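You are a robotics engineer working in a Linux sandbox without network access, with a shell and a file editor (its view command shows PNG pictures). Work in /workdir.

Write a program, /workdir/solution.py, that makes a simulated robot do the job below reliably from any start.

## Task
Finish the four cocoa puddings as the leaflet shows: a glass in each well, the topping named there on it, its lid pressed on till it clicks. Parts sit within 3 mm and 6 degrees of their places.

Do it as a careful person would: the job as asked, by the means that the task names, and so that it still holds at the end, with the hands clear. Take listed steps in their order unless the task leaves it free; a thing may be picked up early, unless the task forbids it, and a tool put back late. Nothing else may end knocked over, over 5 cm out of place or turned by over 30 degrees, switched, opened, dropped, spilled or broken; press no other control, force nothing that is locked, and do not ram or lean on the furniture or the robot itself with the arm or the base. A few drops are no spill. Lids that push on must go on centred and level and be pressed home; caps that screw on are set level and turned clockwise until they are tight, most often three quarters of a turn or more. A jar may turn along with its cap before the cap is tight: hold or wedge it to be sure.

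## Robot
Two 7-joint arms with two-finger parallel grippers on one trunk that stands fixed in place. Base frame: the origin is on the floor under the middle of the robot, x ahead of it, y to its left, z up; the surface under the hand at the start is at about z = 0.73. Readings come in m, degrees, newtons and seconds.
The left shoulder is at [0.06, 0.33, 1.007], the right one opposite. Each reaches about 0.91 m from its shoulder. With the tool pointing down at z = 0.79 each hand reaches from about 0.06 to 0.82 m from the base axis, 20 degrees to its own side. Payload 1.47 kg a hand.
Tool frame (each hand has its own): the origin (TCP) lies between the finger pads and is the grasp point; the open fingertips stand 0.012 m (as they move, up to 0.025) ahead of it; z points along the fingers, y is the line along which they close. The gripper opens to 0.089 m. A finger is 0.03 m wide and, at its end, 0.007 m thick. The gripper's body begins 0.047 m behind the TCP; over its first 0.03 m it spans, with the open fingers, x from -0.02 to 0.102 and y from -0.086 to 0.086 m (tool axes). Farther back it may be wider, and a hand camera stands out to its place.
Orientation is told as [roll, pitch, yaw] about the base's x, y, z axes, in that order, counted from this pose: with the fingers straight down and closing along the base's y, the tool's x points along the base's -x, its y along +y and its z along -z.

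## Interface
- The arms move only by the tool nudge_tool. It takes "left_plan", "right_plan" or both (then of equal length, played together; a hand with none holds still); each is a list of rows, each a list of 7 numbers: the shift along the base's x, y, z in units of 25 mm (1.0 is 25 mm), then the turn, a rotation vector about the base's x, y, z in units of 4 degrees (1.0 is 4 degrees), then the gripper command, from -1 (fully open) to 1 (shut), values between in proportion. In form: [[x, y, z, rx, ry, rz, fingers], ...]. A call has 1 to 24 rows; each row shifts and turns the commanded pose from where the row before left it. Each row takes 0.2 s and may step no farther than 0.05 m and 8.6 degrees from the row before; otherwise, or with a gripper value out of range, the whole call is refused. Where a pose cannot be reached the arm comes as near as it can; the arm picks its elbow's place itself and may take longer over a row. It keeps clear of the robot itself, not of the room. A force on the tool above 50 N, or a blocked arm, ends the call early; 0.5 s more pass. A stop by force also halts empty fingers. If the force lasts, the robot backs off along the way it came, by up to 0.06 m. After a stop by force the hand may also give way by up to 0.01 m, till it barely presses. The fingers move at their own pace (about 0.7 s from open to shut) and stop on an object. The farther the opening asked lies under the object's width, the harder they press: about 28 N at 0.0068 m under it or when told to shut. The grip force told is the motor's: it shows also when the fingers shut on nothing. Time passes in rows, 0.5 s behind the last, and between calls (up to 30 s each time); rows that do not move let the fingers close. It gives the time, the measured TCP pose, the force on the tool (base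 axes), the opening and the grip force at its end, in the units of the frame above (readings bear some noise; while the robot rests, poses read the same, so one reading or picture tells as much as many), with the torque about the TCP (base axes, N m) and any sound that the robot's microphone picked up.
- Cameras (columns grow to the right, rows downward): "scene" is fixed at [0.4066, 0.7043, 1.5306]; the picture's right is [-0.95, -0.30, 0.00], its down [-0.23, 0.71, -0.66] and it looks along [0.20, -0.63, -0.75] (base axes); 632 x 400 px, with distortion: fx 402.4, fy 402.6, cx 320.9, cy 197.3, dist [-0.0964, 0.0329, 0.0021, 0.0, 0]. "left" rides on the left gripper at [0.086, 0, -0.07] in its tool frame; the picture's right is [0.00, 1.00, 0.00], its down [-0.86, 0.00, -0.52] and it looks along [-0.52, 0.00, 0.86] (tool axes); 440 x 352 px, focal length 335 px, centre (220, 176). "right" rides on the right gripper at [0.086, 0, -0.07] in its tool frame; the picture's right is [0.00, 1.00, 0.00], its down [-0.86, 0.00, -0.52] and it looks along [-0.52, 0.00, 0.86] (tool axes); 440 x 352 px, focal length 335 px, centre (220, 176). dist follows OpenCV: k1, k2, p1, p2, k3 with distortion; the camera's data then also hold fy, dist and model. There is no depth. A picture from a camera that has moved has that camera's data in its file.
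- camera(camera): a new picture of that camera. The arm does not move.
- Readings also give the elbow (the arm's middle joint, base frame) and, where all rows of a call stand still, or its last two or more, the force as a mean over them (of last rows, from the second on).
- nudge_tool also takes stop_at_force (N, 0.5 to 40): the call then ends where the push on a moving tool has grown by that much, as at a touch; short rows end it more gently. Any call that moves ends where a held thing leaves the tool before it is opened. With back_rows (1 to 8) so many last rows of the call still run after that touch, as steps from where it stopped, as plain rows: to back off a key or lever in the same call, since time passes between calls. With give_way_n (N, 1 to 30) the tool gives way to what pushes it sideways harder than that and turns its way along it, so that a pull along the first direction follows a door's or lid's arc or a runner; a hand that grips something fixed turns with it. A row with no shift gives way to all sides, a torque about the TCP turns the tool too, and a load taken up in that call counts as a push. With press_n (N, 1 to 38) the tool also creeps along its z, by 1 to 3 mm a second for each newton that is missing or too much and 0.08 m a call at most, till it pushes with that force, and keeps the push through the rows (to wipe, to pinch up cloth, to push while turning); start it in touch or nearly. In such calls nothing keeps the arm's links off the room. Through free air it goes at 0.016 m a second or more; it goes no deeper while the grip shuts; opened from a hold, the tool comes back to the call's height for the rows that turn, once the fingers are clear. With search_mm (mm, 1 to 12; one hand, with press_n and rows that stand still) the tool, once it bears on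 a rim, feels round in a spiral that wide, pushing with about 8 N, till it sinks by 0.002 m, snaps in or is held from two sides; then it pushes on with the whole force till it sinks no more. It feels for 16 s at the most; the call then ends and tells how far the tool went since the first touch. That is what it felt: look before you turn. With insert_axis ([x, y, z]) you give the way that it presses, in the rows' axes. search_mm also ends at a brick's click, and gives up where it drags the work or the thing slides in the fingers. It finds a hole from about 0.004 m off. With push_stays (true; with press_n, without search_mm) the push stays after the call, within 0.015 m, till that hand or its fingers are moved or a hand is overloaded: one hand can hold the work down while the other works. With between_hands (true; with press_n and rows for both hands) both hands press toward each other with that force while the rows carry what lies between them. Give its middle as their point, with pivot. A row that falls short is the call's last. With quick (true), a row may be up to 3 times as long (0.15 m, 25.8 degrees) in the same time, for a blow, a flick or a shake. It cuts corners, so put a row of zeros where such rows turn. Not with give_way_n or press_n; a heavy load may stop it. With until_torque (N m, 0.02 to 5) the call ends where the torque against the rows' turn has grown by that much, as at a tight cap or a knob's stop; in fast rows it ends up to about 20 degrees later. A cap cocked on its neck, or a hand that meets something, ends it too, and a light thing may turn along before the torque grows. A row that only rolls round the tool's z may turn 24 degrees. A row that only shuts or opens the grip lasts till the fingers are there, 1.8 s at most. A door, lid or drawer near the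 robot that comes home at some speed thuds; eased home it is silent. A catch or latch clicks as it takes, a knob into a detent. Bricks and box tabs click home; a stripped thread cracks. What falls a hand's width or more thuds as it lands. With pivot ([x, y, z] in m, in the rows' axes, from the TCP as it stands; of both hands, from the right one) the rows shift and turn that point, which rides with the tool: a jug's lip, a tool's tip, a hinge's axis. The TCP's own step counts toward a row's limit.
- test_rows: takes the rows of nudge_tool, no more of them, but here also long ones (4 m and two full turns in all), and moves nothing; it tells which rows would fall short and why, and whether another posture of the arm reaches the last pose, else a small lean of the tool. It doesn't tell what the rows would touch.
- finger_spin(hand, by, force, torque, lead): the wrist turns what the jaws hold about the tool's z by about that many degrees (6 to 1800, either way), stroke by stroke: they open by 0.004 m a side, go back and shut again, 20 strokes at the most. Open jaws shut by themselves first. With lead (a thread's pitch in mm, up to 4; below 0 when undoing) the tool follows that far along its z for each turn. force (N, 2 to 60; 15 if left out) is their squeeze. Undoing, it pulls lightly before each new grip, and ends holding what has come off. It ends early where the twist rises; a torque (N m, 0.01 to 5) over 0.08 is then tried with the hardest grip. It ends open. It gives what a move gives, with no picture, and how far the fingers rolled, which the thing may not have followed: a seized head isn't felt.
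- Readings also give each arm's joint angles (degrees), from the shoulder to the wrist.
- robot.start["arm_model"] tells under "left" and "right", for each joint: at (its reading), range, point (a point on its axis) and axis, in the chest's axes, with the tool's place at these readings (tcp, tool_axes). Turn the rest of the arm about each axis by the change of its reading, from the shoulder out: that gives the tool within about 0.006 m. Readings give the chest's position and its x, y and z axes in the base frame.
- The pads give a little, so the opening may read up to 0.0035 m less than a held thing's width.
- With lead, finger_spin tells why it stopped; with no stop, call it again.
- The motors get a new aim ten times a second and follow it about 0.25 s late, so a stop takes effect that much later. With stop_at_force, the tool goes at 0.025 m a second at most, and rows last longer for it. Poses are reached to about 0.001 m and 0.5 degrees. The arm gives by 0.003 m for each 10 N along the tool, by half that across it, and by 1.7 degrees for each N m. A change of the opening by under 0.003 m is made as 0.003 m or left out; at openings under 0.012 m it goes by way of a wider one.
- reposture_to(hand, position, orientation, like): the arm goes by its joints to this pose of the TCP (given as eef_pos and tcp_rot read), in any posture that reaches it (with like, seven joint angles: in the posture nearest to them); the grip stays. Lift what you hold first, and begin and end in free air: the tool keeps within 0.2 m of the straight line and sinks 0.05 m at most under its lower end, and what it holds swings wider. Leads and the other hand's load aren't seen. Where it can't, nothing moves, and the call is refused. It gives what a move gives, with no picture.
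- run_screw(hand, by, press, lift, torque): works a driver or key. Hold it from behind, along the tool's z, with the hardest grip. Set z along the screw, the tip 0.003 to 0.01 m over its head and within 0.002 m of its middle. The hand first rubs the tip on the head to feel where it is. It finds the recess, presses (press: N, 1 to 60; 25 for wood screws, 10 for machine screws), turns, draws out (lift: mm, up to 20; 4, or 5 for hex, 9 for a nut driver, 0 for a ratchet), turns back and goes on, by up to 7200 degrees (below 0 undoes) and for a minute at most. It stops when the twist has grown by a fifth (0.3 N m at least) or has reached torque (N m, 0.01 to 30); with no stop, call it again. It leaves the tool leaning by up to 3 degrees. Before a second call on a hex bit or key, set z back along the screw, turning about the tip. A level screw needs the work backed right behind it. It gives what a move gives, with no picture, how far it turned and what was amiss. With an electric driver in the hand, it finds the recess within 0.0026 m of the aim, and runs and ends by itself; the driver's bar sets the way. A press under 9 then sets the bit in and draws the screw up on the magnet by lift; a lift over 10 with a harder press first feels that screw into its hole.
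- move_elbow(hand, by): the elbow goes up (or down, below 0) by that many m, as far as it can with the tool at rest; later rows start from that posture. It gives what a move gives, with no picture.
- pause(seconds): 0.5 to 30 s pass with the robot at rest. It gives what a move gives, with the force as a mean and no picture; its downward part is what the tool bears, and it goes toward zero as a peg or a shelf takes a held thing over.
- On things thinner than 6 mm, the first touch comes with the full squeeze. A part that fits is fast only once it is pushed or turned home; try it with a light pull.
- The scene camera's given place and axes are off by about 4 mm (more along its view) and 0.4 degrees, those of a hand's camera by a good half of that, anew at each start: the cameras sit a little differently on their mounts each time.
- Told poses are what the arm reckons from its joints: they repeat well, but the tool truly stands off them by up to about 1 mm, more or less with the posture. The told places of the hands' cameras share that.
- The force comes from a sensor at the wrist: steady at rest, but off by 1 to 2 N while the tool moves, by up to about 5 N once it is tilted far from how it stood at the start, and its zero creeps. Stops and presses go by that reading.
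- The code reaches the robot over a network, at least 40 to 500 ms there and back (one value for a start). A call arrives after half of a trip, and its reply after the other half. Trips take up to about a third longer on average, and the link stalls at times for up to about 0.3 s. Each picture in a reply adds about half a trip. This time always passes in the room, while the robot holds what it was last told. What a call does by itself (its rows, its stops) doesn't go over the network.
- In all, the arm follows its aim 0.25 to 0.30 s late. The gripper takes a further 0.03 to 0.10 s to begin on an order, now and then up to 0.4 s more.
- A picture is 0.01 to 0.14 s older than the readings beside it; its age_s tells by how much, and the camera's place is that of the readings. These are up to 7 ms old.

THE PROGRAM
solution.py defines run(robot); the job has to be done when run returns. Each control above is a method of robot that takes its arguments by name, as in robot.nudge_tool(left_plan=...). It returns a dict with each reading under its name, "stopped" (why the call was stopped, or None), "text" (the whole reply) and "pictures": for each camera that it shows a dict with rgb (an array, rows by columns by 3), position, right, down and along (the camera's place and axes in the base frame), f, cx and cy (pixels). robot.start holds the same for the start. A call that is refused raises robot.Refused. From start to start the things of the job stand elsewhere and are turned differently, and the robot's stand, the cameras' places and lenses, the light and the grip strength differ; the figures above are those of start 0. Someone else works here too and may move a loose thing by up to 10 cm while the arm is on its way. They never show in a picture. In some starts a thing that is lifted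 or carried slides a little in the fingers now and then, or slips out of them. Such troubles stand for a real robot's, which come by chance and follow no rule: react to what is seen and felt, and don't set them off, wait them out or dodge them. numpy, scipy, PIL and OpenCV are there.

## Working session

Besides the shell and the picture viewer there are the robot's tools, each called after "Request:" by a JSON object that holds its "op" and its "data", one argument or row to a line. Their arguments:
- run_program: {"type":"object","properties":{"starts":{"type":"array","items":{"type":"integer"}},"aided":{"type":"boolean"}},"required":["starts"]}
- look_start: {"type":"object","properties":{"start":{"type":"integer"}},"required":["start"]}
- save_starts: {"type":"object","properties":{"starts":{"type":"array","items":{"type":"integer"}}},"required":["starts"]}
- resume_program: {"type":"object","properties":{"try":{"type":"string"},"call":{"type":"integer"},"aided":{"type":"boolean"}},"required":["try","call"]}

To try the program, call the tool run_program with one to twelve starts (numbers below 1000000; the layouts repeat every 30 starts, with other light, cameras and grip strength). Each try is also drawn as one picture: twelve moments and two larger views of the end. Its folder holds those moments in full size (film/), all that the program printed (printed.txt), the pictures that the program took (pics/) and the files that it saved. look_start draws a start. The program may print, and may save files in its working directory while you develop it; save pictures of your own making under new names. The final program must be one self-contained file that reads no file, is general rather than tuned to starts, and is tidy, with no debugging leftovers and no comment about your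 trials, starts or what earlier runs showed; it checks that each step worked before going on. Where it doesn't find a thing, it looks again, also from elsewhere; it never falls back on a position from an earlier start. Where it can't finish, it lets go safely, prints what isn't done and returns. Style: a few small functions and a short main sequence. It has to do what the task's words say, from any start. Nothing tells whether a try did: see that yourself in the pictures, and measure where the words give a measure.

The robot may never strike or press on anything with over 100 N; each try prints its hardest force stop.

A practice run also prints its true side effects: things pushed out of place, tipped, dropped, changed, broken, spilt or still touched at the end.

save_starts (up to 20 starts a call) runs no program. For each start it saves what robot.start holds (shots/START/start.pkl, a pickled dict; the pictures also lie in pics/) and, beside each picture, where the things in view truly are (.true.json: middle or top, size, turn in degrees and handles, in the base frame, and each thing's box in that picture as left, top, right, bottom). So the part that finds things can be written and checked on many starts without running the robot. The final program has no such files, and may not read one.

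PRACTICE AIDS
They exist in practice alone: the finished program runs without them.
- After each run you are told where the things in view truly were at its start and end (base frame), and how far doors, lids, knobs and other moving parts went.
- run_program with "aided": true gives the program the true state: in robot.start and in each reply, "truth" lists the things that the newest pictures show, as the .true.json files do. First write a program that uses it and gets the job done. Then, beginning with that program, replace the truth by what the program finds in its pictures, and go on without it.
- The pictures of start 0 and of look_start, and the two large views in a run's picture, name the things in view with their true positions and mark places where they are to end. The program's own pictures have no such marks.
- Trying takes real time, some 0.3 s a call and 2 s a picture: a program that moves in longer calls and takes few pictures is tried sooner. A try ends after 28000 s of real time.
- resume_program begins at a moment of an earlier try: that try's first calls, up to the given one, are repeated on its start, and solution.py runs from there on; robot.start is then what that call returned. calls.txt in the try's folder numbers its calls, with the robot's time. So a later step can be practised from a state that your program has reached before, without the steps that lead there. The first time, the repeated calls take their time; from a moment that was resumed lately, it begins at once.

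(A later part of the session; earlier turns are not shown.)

```bash
cd /workdir && cat src/e_scene.py src/f_plan.py src/g_job.py
```

```text
# ---------------------------------------------------------------- what is known of the table

class Scene:
    """The block, the boards, the leaflet, the loose things and what each well holds."""

    def __init__(self, arms):
        self.arms, self.loose, self.decoys, self.served = arms, [], [], [[] for _ in WELLS]
        self.block = self.boards = self.leaflet = self.menu = None

    def seat(self, name, well):
        """A thing of this kind in its place at that well."""
        height = {'glass': 0, 'lid': LID_SEAT}.get(name, PUDDING_TOP)
        return Thing(name, at_height(laid(WELLS, self.block)[well], WELL_FLOOR + height))

    def things(self):
        return self.loose + [self.seat(name, well) for well, names in enumerate(self.served) for name in names]

    def slabs(self, points):
        """For the block and each board: how far outside it the points are, and its top."""
        for pose, size, top in [(self.block, BLOCK_SIZE, BLOCK_TOP), *self.boards]:
            u, v = local(points, pose)
            yield np.maximum(abs(u) - size[0] / 2, abs(v) - size[1] / 2), top

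    def before_leaflet(self, points):
        u, v = local(points, self.leaflet)
        return np.maximum(0.5 * (points[..., 2] - TABLE) - 0.866 * u, abs(v) - LEAFLET_WIDTH / 2)

    def gap(self, points, skip=None):
        """How clear of everything the points are; room to the side counts a third of room below."""
        z = points[..., 2]
        gap = np.minimum(z - TABLE, (self.before_leaflet(points) - 0.004) / 3)
        for outside, top in self.slabs(points):
            gap = np.minimum(gap, np.maximum(outside / 3, z - top))
        for thing in self.things():
            hull = thing.hull()
            low = (z < hull[:, 2].max() + 0.02) & (abs(points[..., 1] - thing.middle[1]) < 0.08)
            if thing is not skip and low.any():
                away = distance(points[low], thing.middle)
                clear = np.maximum((away - distance(hull, thing.middle).max()) / 3, z[low] - hull[:, 2].max())
                if thing.name == 'glass':
                    clear = np.maximum(clear, np.minimum(0.0245 - away, z[low] - thing.at(PUDDING_TOP)[2]))
                gap[low] = np.minimum(gap[low], clear)
        return gap

    def level(self, points):
        """The height of what bears a thing at each point: table, board, block, well or pudding."""
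        level = np.max([np.where(outside < 0, top, TABLE) for outside, top in self.slabs(points)], 0)
        for centre, names in zip(laid(WELLS, self.block), self.served):
            level = np.where(distance(points, centre) < 0.027, WELL_FLOOR + PUDDING_TOP * bool(names), level)
        return level

    def levels(self, place, radius):
        return np.unique(self.level(place[:2] + np.vstack([circle(24) * r for r in np.linspace(0, radius, 4)])))

    def use(self, arm):
        """Parks the other arm, and gives this one."""
        for other in self.arms:
            if other is not arm:
                other.park()
        return arm


def overhead_views(scene, shift):
    views = []
    for arm, (outer, inner) in zip(scene.arms, ((0.39, 0.13), (-0.36, -0.11))):
        pictures, axes, rows = [], tilted(0, 31), (0.47, 0.62, 0.77)
        for x, y in [(x, outer) for x in rows] + [(x, inner) for x in rows[::-1]]:
            scene.use(arm).travel(Pose(np.array([x, y, 1.11]) + shift - axes @ CAMERA, axes))
            pictures.append(arm.picture())
        if arm.offset is None:
            arm.offset = camera_offset(pictures)
        views += [arm.view(picture) for picture in pictures]
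    return views


def find_things(scene, views):
    """The likeliest places of as many things of each kind as are still to be served."""
    free = scene.before_leaflet(at_height(GRID, TABLE)) > 0.005
    for well, names in enumerate(scene.served):
        if names:
            free &= distance(GRID, scene.seat('glass', well).foot) > 0.045
    things = []
    for name, kind in KINDS.items():
        score = np.nan_to_num(np.nanmax(roundness(views, name, GRID, 0.737), 0))
        for decoy in scene.decoys:
            score[(distance(GRID, decoy.foot) < 0.012) & (decoy.name == name)] /= 2
        for _ in range((1 if name in TOPPINGS else 4) - sum(name in names for names in scene.served)):
            place = GRID.reshape(-1, 2)[(score * free).argmax()]
            if (score * free).max() > kind.least:
                things.append(Thing(name, at_height(place, scene.level(place))))
                free &= distance(GRID, place) > kind.radius + 0.008
    return things


def survey(scene, shift=(0, 0, 0)):
    views = overhead_views(scene, shift)
    block, share = find_block(views)
    if share < 0.3:
        raise Mishap('the marble block is not in sight')
    scene.block, scene.boards, scene.leaflet = block, find_boards(views), find_leaflet(views)
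    scene.menu = scene.menu or read_labels(views, block)
    scene.loose = find_things(scene, views)


def close_views(scene, thing):
    """Pictures of a thing from three sides, as the hand turns about an axis that points at it."""
    options, target = [], thing.at(thing.kind.shape[0, 1] + 0.008)
    for arm, (tilt, aside, away) in itertools.product(
            scene.arms, combos(range(0, 51, 5), (-20, 0, 20), mm(85, 105, 125, 150))):
        axes = tilted(arm.bearing(thing.foot) + aside, tilt, np.array([-100, 0, 100]))
        poses = Pose(target - away * axes[..., 2], axes)
        options.append((arm.strain(poses).max() + (tilt / 20) ** 2 + away / 0.015, arm, list(map(Pose, *poses))))
    for cost, arm, poses in sorted(options, key=lambda option: option[0]):
        sweep = [placed(hand_points(OPEN), arm.path(a, b, 1)) for a, b in itertools.pairwise(poses)]
        if cost < np.inf and scene.gap(np.concatenate(sweep)).min() > 0.008:
            views = []
            for pose in poses:
                (arm.move if views else scene.use(arm).travel)(pose)
                views.append(arm.look())
            return views
    raise Mishap(f'no hand can get a close look at the {thing.name}')


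def locate(scene, views, thing):
    """The pose of a thing that is expected within a few centimetres of this one's place."""
    steps = np.arange(-0.07, 0.07, CELL)
    grid = thing.foot[:2] + np.stack(np.meshgrid(steps, steps, indexing='ij'), -1)
    levels = scene.levels(thing.foot, 0.03)
    scores = np.nan_to_num([np.nanmean(roundness(views, thing.name, grid, level), 0) for level in levels])
    scores *= distance(grid, thing.foot) < 0.03
    level, *cell = np.unravel_index(scores.argmax(), scores.shape)
    global DBG5; DBG5 = scores.max()
    found = Thing(thing.name, at_height(grid[tuple(cell)], levels[level]))
    return fit_thing(views, found, scene.levels(found.foot, thing.kind.radius + 0.005))


# ---------------------------------------------------------------- planning a move

# A way to hold a thing is the hand's yaw and tilt to the thing's own axis, and the place of the
# thing's waist on the pads: how far along the tool's x, and how far behind the fingertips.
YAWS = np.arange(0, 360, 10)
ALONG, DEEP = mm(-12, -8, -4, 0, 4), mm(1, 2.5, 5)
Move = namedtuple('Move', 'cost arm grasp opening release')


def holding(thing, ways):
    """The tool's pose for each of these ways to hold the thing."""
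    yaw, tilt, along, deep = ways.T
    axes = Rotation.align_vectors(thing.axis, UP)[0].as_matrix() @ tilted(yaw, tilt)
    waist = np.stack([along, 0 * along, fingertip(thing.kind.width) - deep], -1)
    return Pose(thing.at(thing.kind.waist) - np.einsum('nij,nj->ni', axes, waist), axes)


def insecurity(thing, ways):
    """The cost of each way: a hold near a pad's edge is weak, and pads must stay off a lid's ring."""
    _, tilt, along, deep = ways.T
    way = np.radians(tilt)
    corner = thing.kind.waist - deep * np.cos(way) - abs(0.016 * np.sin(way)) - along * np.sin(way)
    cost = 0.0012 / deep + 0.004 / (0.016 - abs(along))
    return np.where((corner < 0.0098) & (thing.name == 'lid'), np.inf, cost)


def difficulty(scene, poses, opening, skip=None):
    """For each arm and pose: the arm's strain, plus a price on every close shave."""
    strain = np.array([arm.strain(poses) for arm in scene.arms])
    gap = np.where(np.isfinite(strain).any(0), 1.0, 0)
    for points in (hand_points(opening)[::23], hand_points(opening)):
        left = gap > 0.0007
        gap[left] = scene.gap(placed(points, Pose(poses.point[left], poses.axes[left])), skip).min(-1, initial=1)
    return strain + np.where(gap > 0.0007, (np.maximum(0.003 - gap, 0) / 0.001) ** 2, np.inf)


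def grasps(scene, thing, ways):
    """Poses for these ways, their cost for each arm, and the opening to come down with."""
    poses = holding(thing, ways)
    opening = thing.kind.width + (0.005 if thing.foot[2] > 0.78 and thing.name in TOPPINGS else 0.014)
    return poses, difficulty(scene, poses, opening, thing) + insecurity(thing, ways), opening


def parting(thing):
    """The opening at which a thing is let go."""
    return thing.kind.width + (0.004 if thing.name in TOPPINGS else 0.012)


def chosen(poses, index):
    return Pose(poses.point[index], poses.axes[index])


def plan_serving(scene, thing, seat):
    """The easiest move that takes an upright thing straight to its seat."""
    ways = combos(YAWS, np.arange(-10, 56, 5), ALONG, DEEP)
    picks, pick_costs, opening = grasps(scene, thing, ways)
    puts = holding(seat, ways)
    put_costs = difficulty(scene, puts, parting(thing), thing) + (ways[:, 1] / 35) ** 2
    costs = np.array([pick_costs, put_costs]).reshape(2, 2, len(YAWS), -1)
    total = costs.min(2).sum(0)
    side, hold = np.unravel_index(total.argmin(), total.shape)
    pick, put = costs[:, side, :, hold].argmin(-1) * total.shape[1] + hold
    return Move(total.min(), scene.arms[side], chosen(picks, pick), opening, chosen(puts, put))


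def free_spot(scene, thing):
    """A flat place away from other things, where both hands work at ease."""
    spots = combos(np.arange(0.41, 0.7, 0.01), np.arange(-0.3, 0.3, 0.01))
    around = spots[:, None] + np.vstack([circle(16) * (thing.kind.radius + r) for r in mm(0, 15, 30)])
    level = scene.level(around)
    room = scene.gap(at_height(around, 0) + (level[..., None] + 0.009) * UP, thing).min(-1)
    cost = sum(abs(distance(spots, arm.shoulder) - 0.52) for arm in scene.arms) + abs(spots[:, 1]) / 2
    cost += (np.ptp(level, axis=1) > 0) + (level[:, 0] > BOARD_TOP) + 100 * (0.009 - room)
    return at_height(spots[cost.argmin()], level[cost.argmin(), 0])


def setting_down(thing, ways):
    """For each way: the tool's best tilt to set the thing down, the height of its waist over the
    ground then, and the cost of the lean that is left and of the drop."""
    kind, tilts = thing.kind, np.arange(-25, 71, 5)
    ups = tilted(0, tilts)[:, 2]
    lean = ways[:, 1:2] - tilts
    standing = extent(kind, -np.cos(np.radians(lean))) * (thing.name != 'glass') + kind.waist * np.cos(np.radians(lean))
    waist = np.stack([ways[:, 2], 0 * ways[:, 2], fingertip(kind.width) - ways[:, 3]], -1)
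    height = np.maximum(waist @ ups.T - (hand_points(kind.width) @ ups.T).min(0) + 0.0025, standing)
    cost = (lean / (15 if thing.name in TOPPINGS else 1)) ** 2 + ((height - standing) / 0.004) ** 2 + (tilts / 50) ** 2
    best = np.arange(len(ways)), cost.argmin(1)
    return tilts[best[1]], height[best], cost[best]


def plan_staging(scene, thing):
    """The easiest move that stands a thing on a free spot, as upright as it can be got."""
    ways = combos(YAWS, np.arange(-180, 180, 5), ALONG, DEEP)
    ways = ways[(holding(thing, ways).axes[:, 2, 1:] ** 2 @ (1, 0) < 0.2) & (holding(thing, ways).axes[:, 2, 2] < -0.4)]
    picks, costs, opening = grasps(scene, thing, ways)
    tilts, heights, set_costs = setting_down(thing, ways)
    side, way = np.unravel_index((costs + set_costs).argmin(), costs.shape)
    grasp, axes = chosen(picks, way), tilted(YAWS, tilts[way])
    waist = (thing.at(thing.kind.waist) - grasp.point) @ grasp.axes
    puts = Pose(free_spot(scene, thing) + heights[way] * UP - axes @ waist, axes)
    put_costs = difficulty(scene, puts, parting(thing), thing)[side]
    global DBG6; DBG6 = ways[way], tilts[way], heights[way], set_costs[way]
    return Move(costs[side, way] + put_costs.min(), scene.arms[side], grasp, opening, chosen(puts, put_costs.argmin()))


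# ---------------------------------------------------------------- handling

def grip(arm, thing):
    """Closes on the thing; on soft food a little further each time, till it is just felt."""
    width = thing.kind.width
    if thing.name in TOPPINGS:
        for opening in width + np.arange(0.001, -0.003, -0.0003):
            arm.fingers(opening + 0.0035, opening)
            if arm.reading('grip_force') > 0.55:
                return True
        return False
    arm.fingers(width + 0.001, width - 0.003, width - 0.007)
    return arm.reading('grip_force') > 4


def pick(scene, move, thing):
    """Grips the thing, and gives it as it then stands between the pads."""
    arm, grasp = scene.use(move.arm), move.grasp
    way_out = unit(UP - grasp.axes[2, 1] * grasp.axes[:, 1])
    above = thing.hull()[:, 2].max() + 0.008 - placed(hand_points(move.opening), grasp)[:, 2].min()
    arm.travel(shifted(grasp, way_out * above), move.opening)
    seen = refit(arm.look(), thing)
    grasp = shifted(grasp, seen.foot - thing.foot)
    arm.settle(shifted(grasp, way_out * above))
    arm.lower(grasp, step=0.002)
    arm.settle(grasp)
    if not grip(arm, thing):
        arm.fail(grasp, f'did not feel the {thing.name}')
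    point, axes = arm.pose
    thing.foot = seen.foot - axes[:, 1] * ((seen.at(thing.kind.waist) - point) @ axes[:, 1])
    arm.load = thing


def carry(scene, arm, thing, *stops):
    """Lifts the thing just high enough for the way over these poses, and takes it over the first."""
    start = arm.pose
    points = np.vstack([hand_points(arm.opening), (thing.hull() - 0.008 * UP - start.point) @ start.axes])
    for height in max(pose.point[2] for pose in (start, *stops)) + np.arange(0.02, 0.2, 0.005):
        route = [raised(pose, height) for pose in (start, *stops)]
        swept = [placed(points, arm.path(a, b, 0.015)) for a, b in itertools.pairwise(route)]
        if scene.gap(np.concatenate(swept), thing).min() > 0.005:
            break
    arm.move(route[0], 0.01)
    arm.move(route[1], 0.02)


def let_go(arm, thing):
    arm.load = None
    arm.fingers(max(parting(thing), arm.opening))
    arm.glide(shifted(arm.pose, 0.03 * UP), step=0.006)


def set_aside(scene, thing):
    move = plan_staging(scene, thing)
    if not np.isfinite(move.cost):
        raise Mishap(f'no hand can take the {thing.name} where it is')
    pick(scene, move, thing)
    carry(scene, move.arm, thing, move.release)
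    move.arm.glide(move.release, 0.003, stop_at_force=3)
    let_go(move.arm, thing)


def press_home(arm):
    """Presses the lid down, and tells whether it clicked."""
    for force in (26, 36):
        arm.nudge(np.zeros((10, 6)), press_n=force, insert_axis=[0, 0, -1])
        if 'snap' in str(arm.reply.get('heard')):
            return True
    return False


def sighting(scene, release):
    """A pose near the release from which the camera sees the block's labels above what is held."""
    pose = shifted(release, 0.03 * UP)
    eye, ray = pose.point + pose.axes @ CAMERA, pose.axes @ (CAMERA_AXES[2] - 0.2 * CAMERA_AXES[1])
    spot = eye + ray * (BLOCK_TOP - eye[2]) / ray[2]
    return shifted(pose, at_height(laid(LABELS, scene.block).mean(0) - spot[:2], 0))


def put_in_place(scene, move, thing, well):
    """Takes the thing to its seat, with a last look at both; tells whether it went home."""
    arm, axes = move.arm, move.release.axes
    pick(scene, move, thing)
    carry(scene, arm, thing, sighting(scene, move.release), move.release)
    view = arm.look()
    thing.foot = refit(view, thing).foot
    view.hide(thing.hull())
    block, share = fit_block([view], scene.block, turn=0)
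    if share < 0.05:
        raise Mishap('the marble block is not where it was')
    scene.block = block
    inside = (thing.foot - arm.pose.point) @ arm.pose.axes
    goal = Pose(scene.seat(thing.name, well).foot - axes @ inside, axes)
    mouth = shifted(goal, (0.020 if thing.name == 'glass' else 0.012) * UP)
    arm.move(raised(goal, arm.pose.point[2]), 0.02)
    arm.lower(mouth)
    arm.settle(mouth)
    arm.glide(goal, 0.002, stop_at_force=3)
    home = press_home(arm) if thing.name == 'lid' else True
    let_go(arm, thing)
    return home


def offset_from(scene, views, thing, well):
    """How far the thing is from its seat, by the block as these same views show it."""
    block, share = fit_block(views, scene.block, turn=0)
    if share > 0.05:
        scene.block = block
    return np.linalg.norm(thing.foot - scene.seat(thing.name, well).foot)


def nearest(scene, name, well):
    things = [thing for thing in scene.loose if thing.name == name]
    return min(things, key=lambda thing: distance(thing.foot, scene.seat(name, well).foot), default=None)


def inspect(scene, thing):
    views = close_views(scene, thing)
    found = locate(scene, views, thing)
    thing.foot, thing.axis = found.foot, found.axis
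    return views


def serve(scene, name, well):
    """Gets a thing of this kind to its seat at the well, and tells whether it is seen to sit there."""
    thing, home, staged, searches = nearest(scene, name, well), False, False, 0
    for _ in range(12):
        try:
            if thing is None:
                searches += 1
                survey(scene, mm(25, 40, 0) * (-1) ** searches * (searches > 1))
                thing = nearest(scene, name, well)
                continue
            try:
                views = inspect(scene, thing)
            except Mishap as mishap:
                print(f'{name}: {mishap}')
                scene.decoys.append(thing)
                thing = None
                continue
            near = distance(thing.foot, scene.seat(name, well).foot) < 0.01
            if near and home and thing.lean < 1 and offset_from(scene, views, thing, well) < 0.0024:
                scene.loose.remove(thing)
                scene.served[well].append(name)
                return True
            move = plan_serving(scene, thing, scene.seat(name, well)) if thing.lean < 1 else None
            if move and move.cost < (50 if staged or near else 12):
                home = put_in_place(scene, move, thing, well)
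            else:
                set_aside(scene, thing)
                staged = True
        except Mishap as mishap:
            print(f'{name}: {mishap}')
            for arm in scene.arms:
                if thing and arm.pose.point[2] < TRAVEL_HEIGHT - 0.01:
                    let_go(arm, thing)
    return False


def run(robot):
    warnings.simplefilter('ignore')
    scene = Scene([Arm(robot, side) for side in SHOULDERS])
    survey(scene)
    wells = np.argsort([-laid(WELLS, scene.block)[well][0] for well in range(4)])
    steps = ([('glass', well) for well in wells] + [(name, scene.menu.index(name)) for name in TOPPINGS]
             + [('lid', well) for well in wells])
    for name, well in steps:
        if not serve(scene, name, well):
            print(f'Not done: the {name} of the {scene.menu[well]} pudding')
    for arm in scene.arms:
        arm.park()
```

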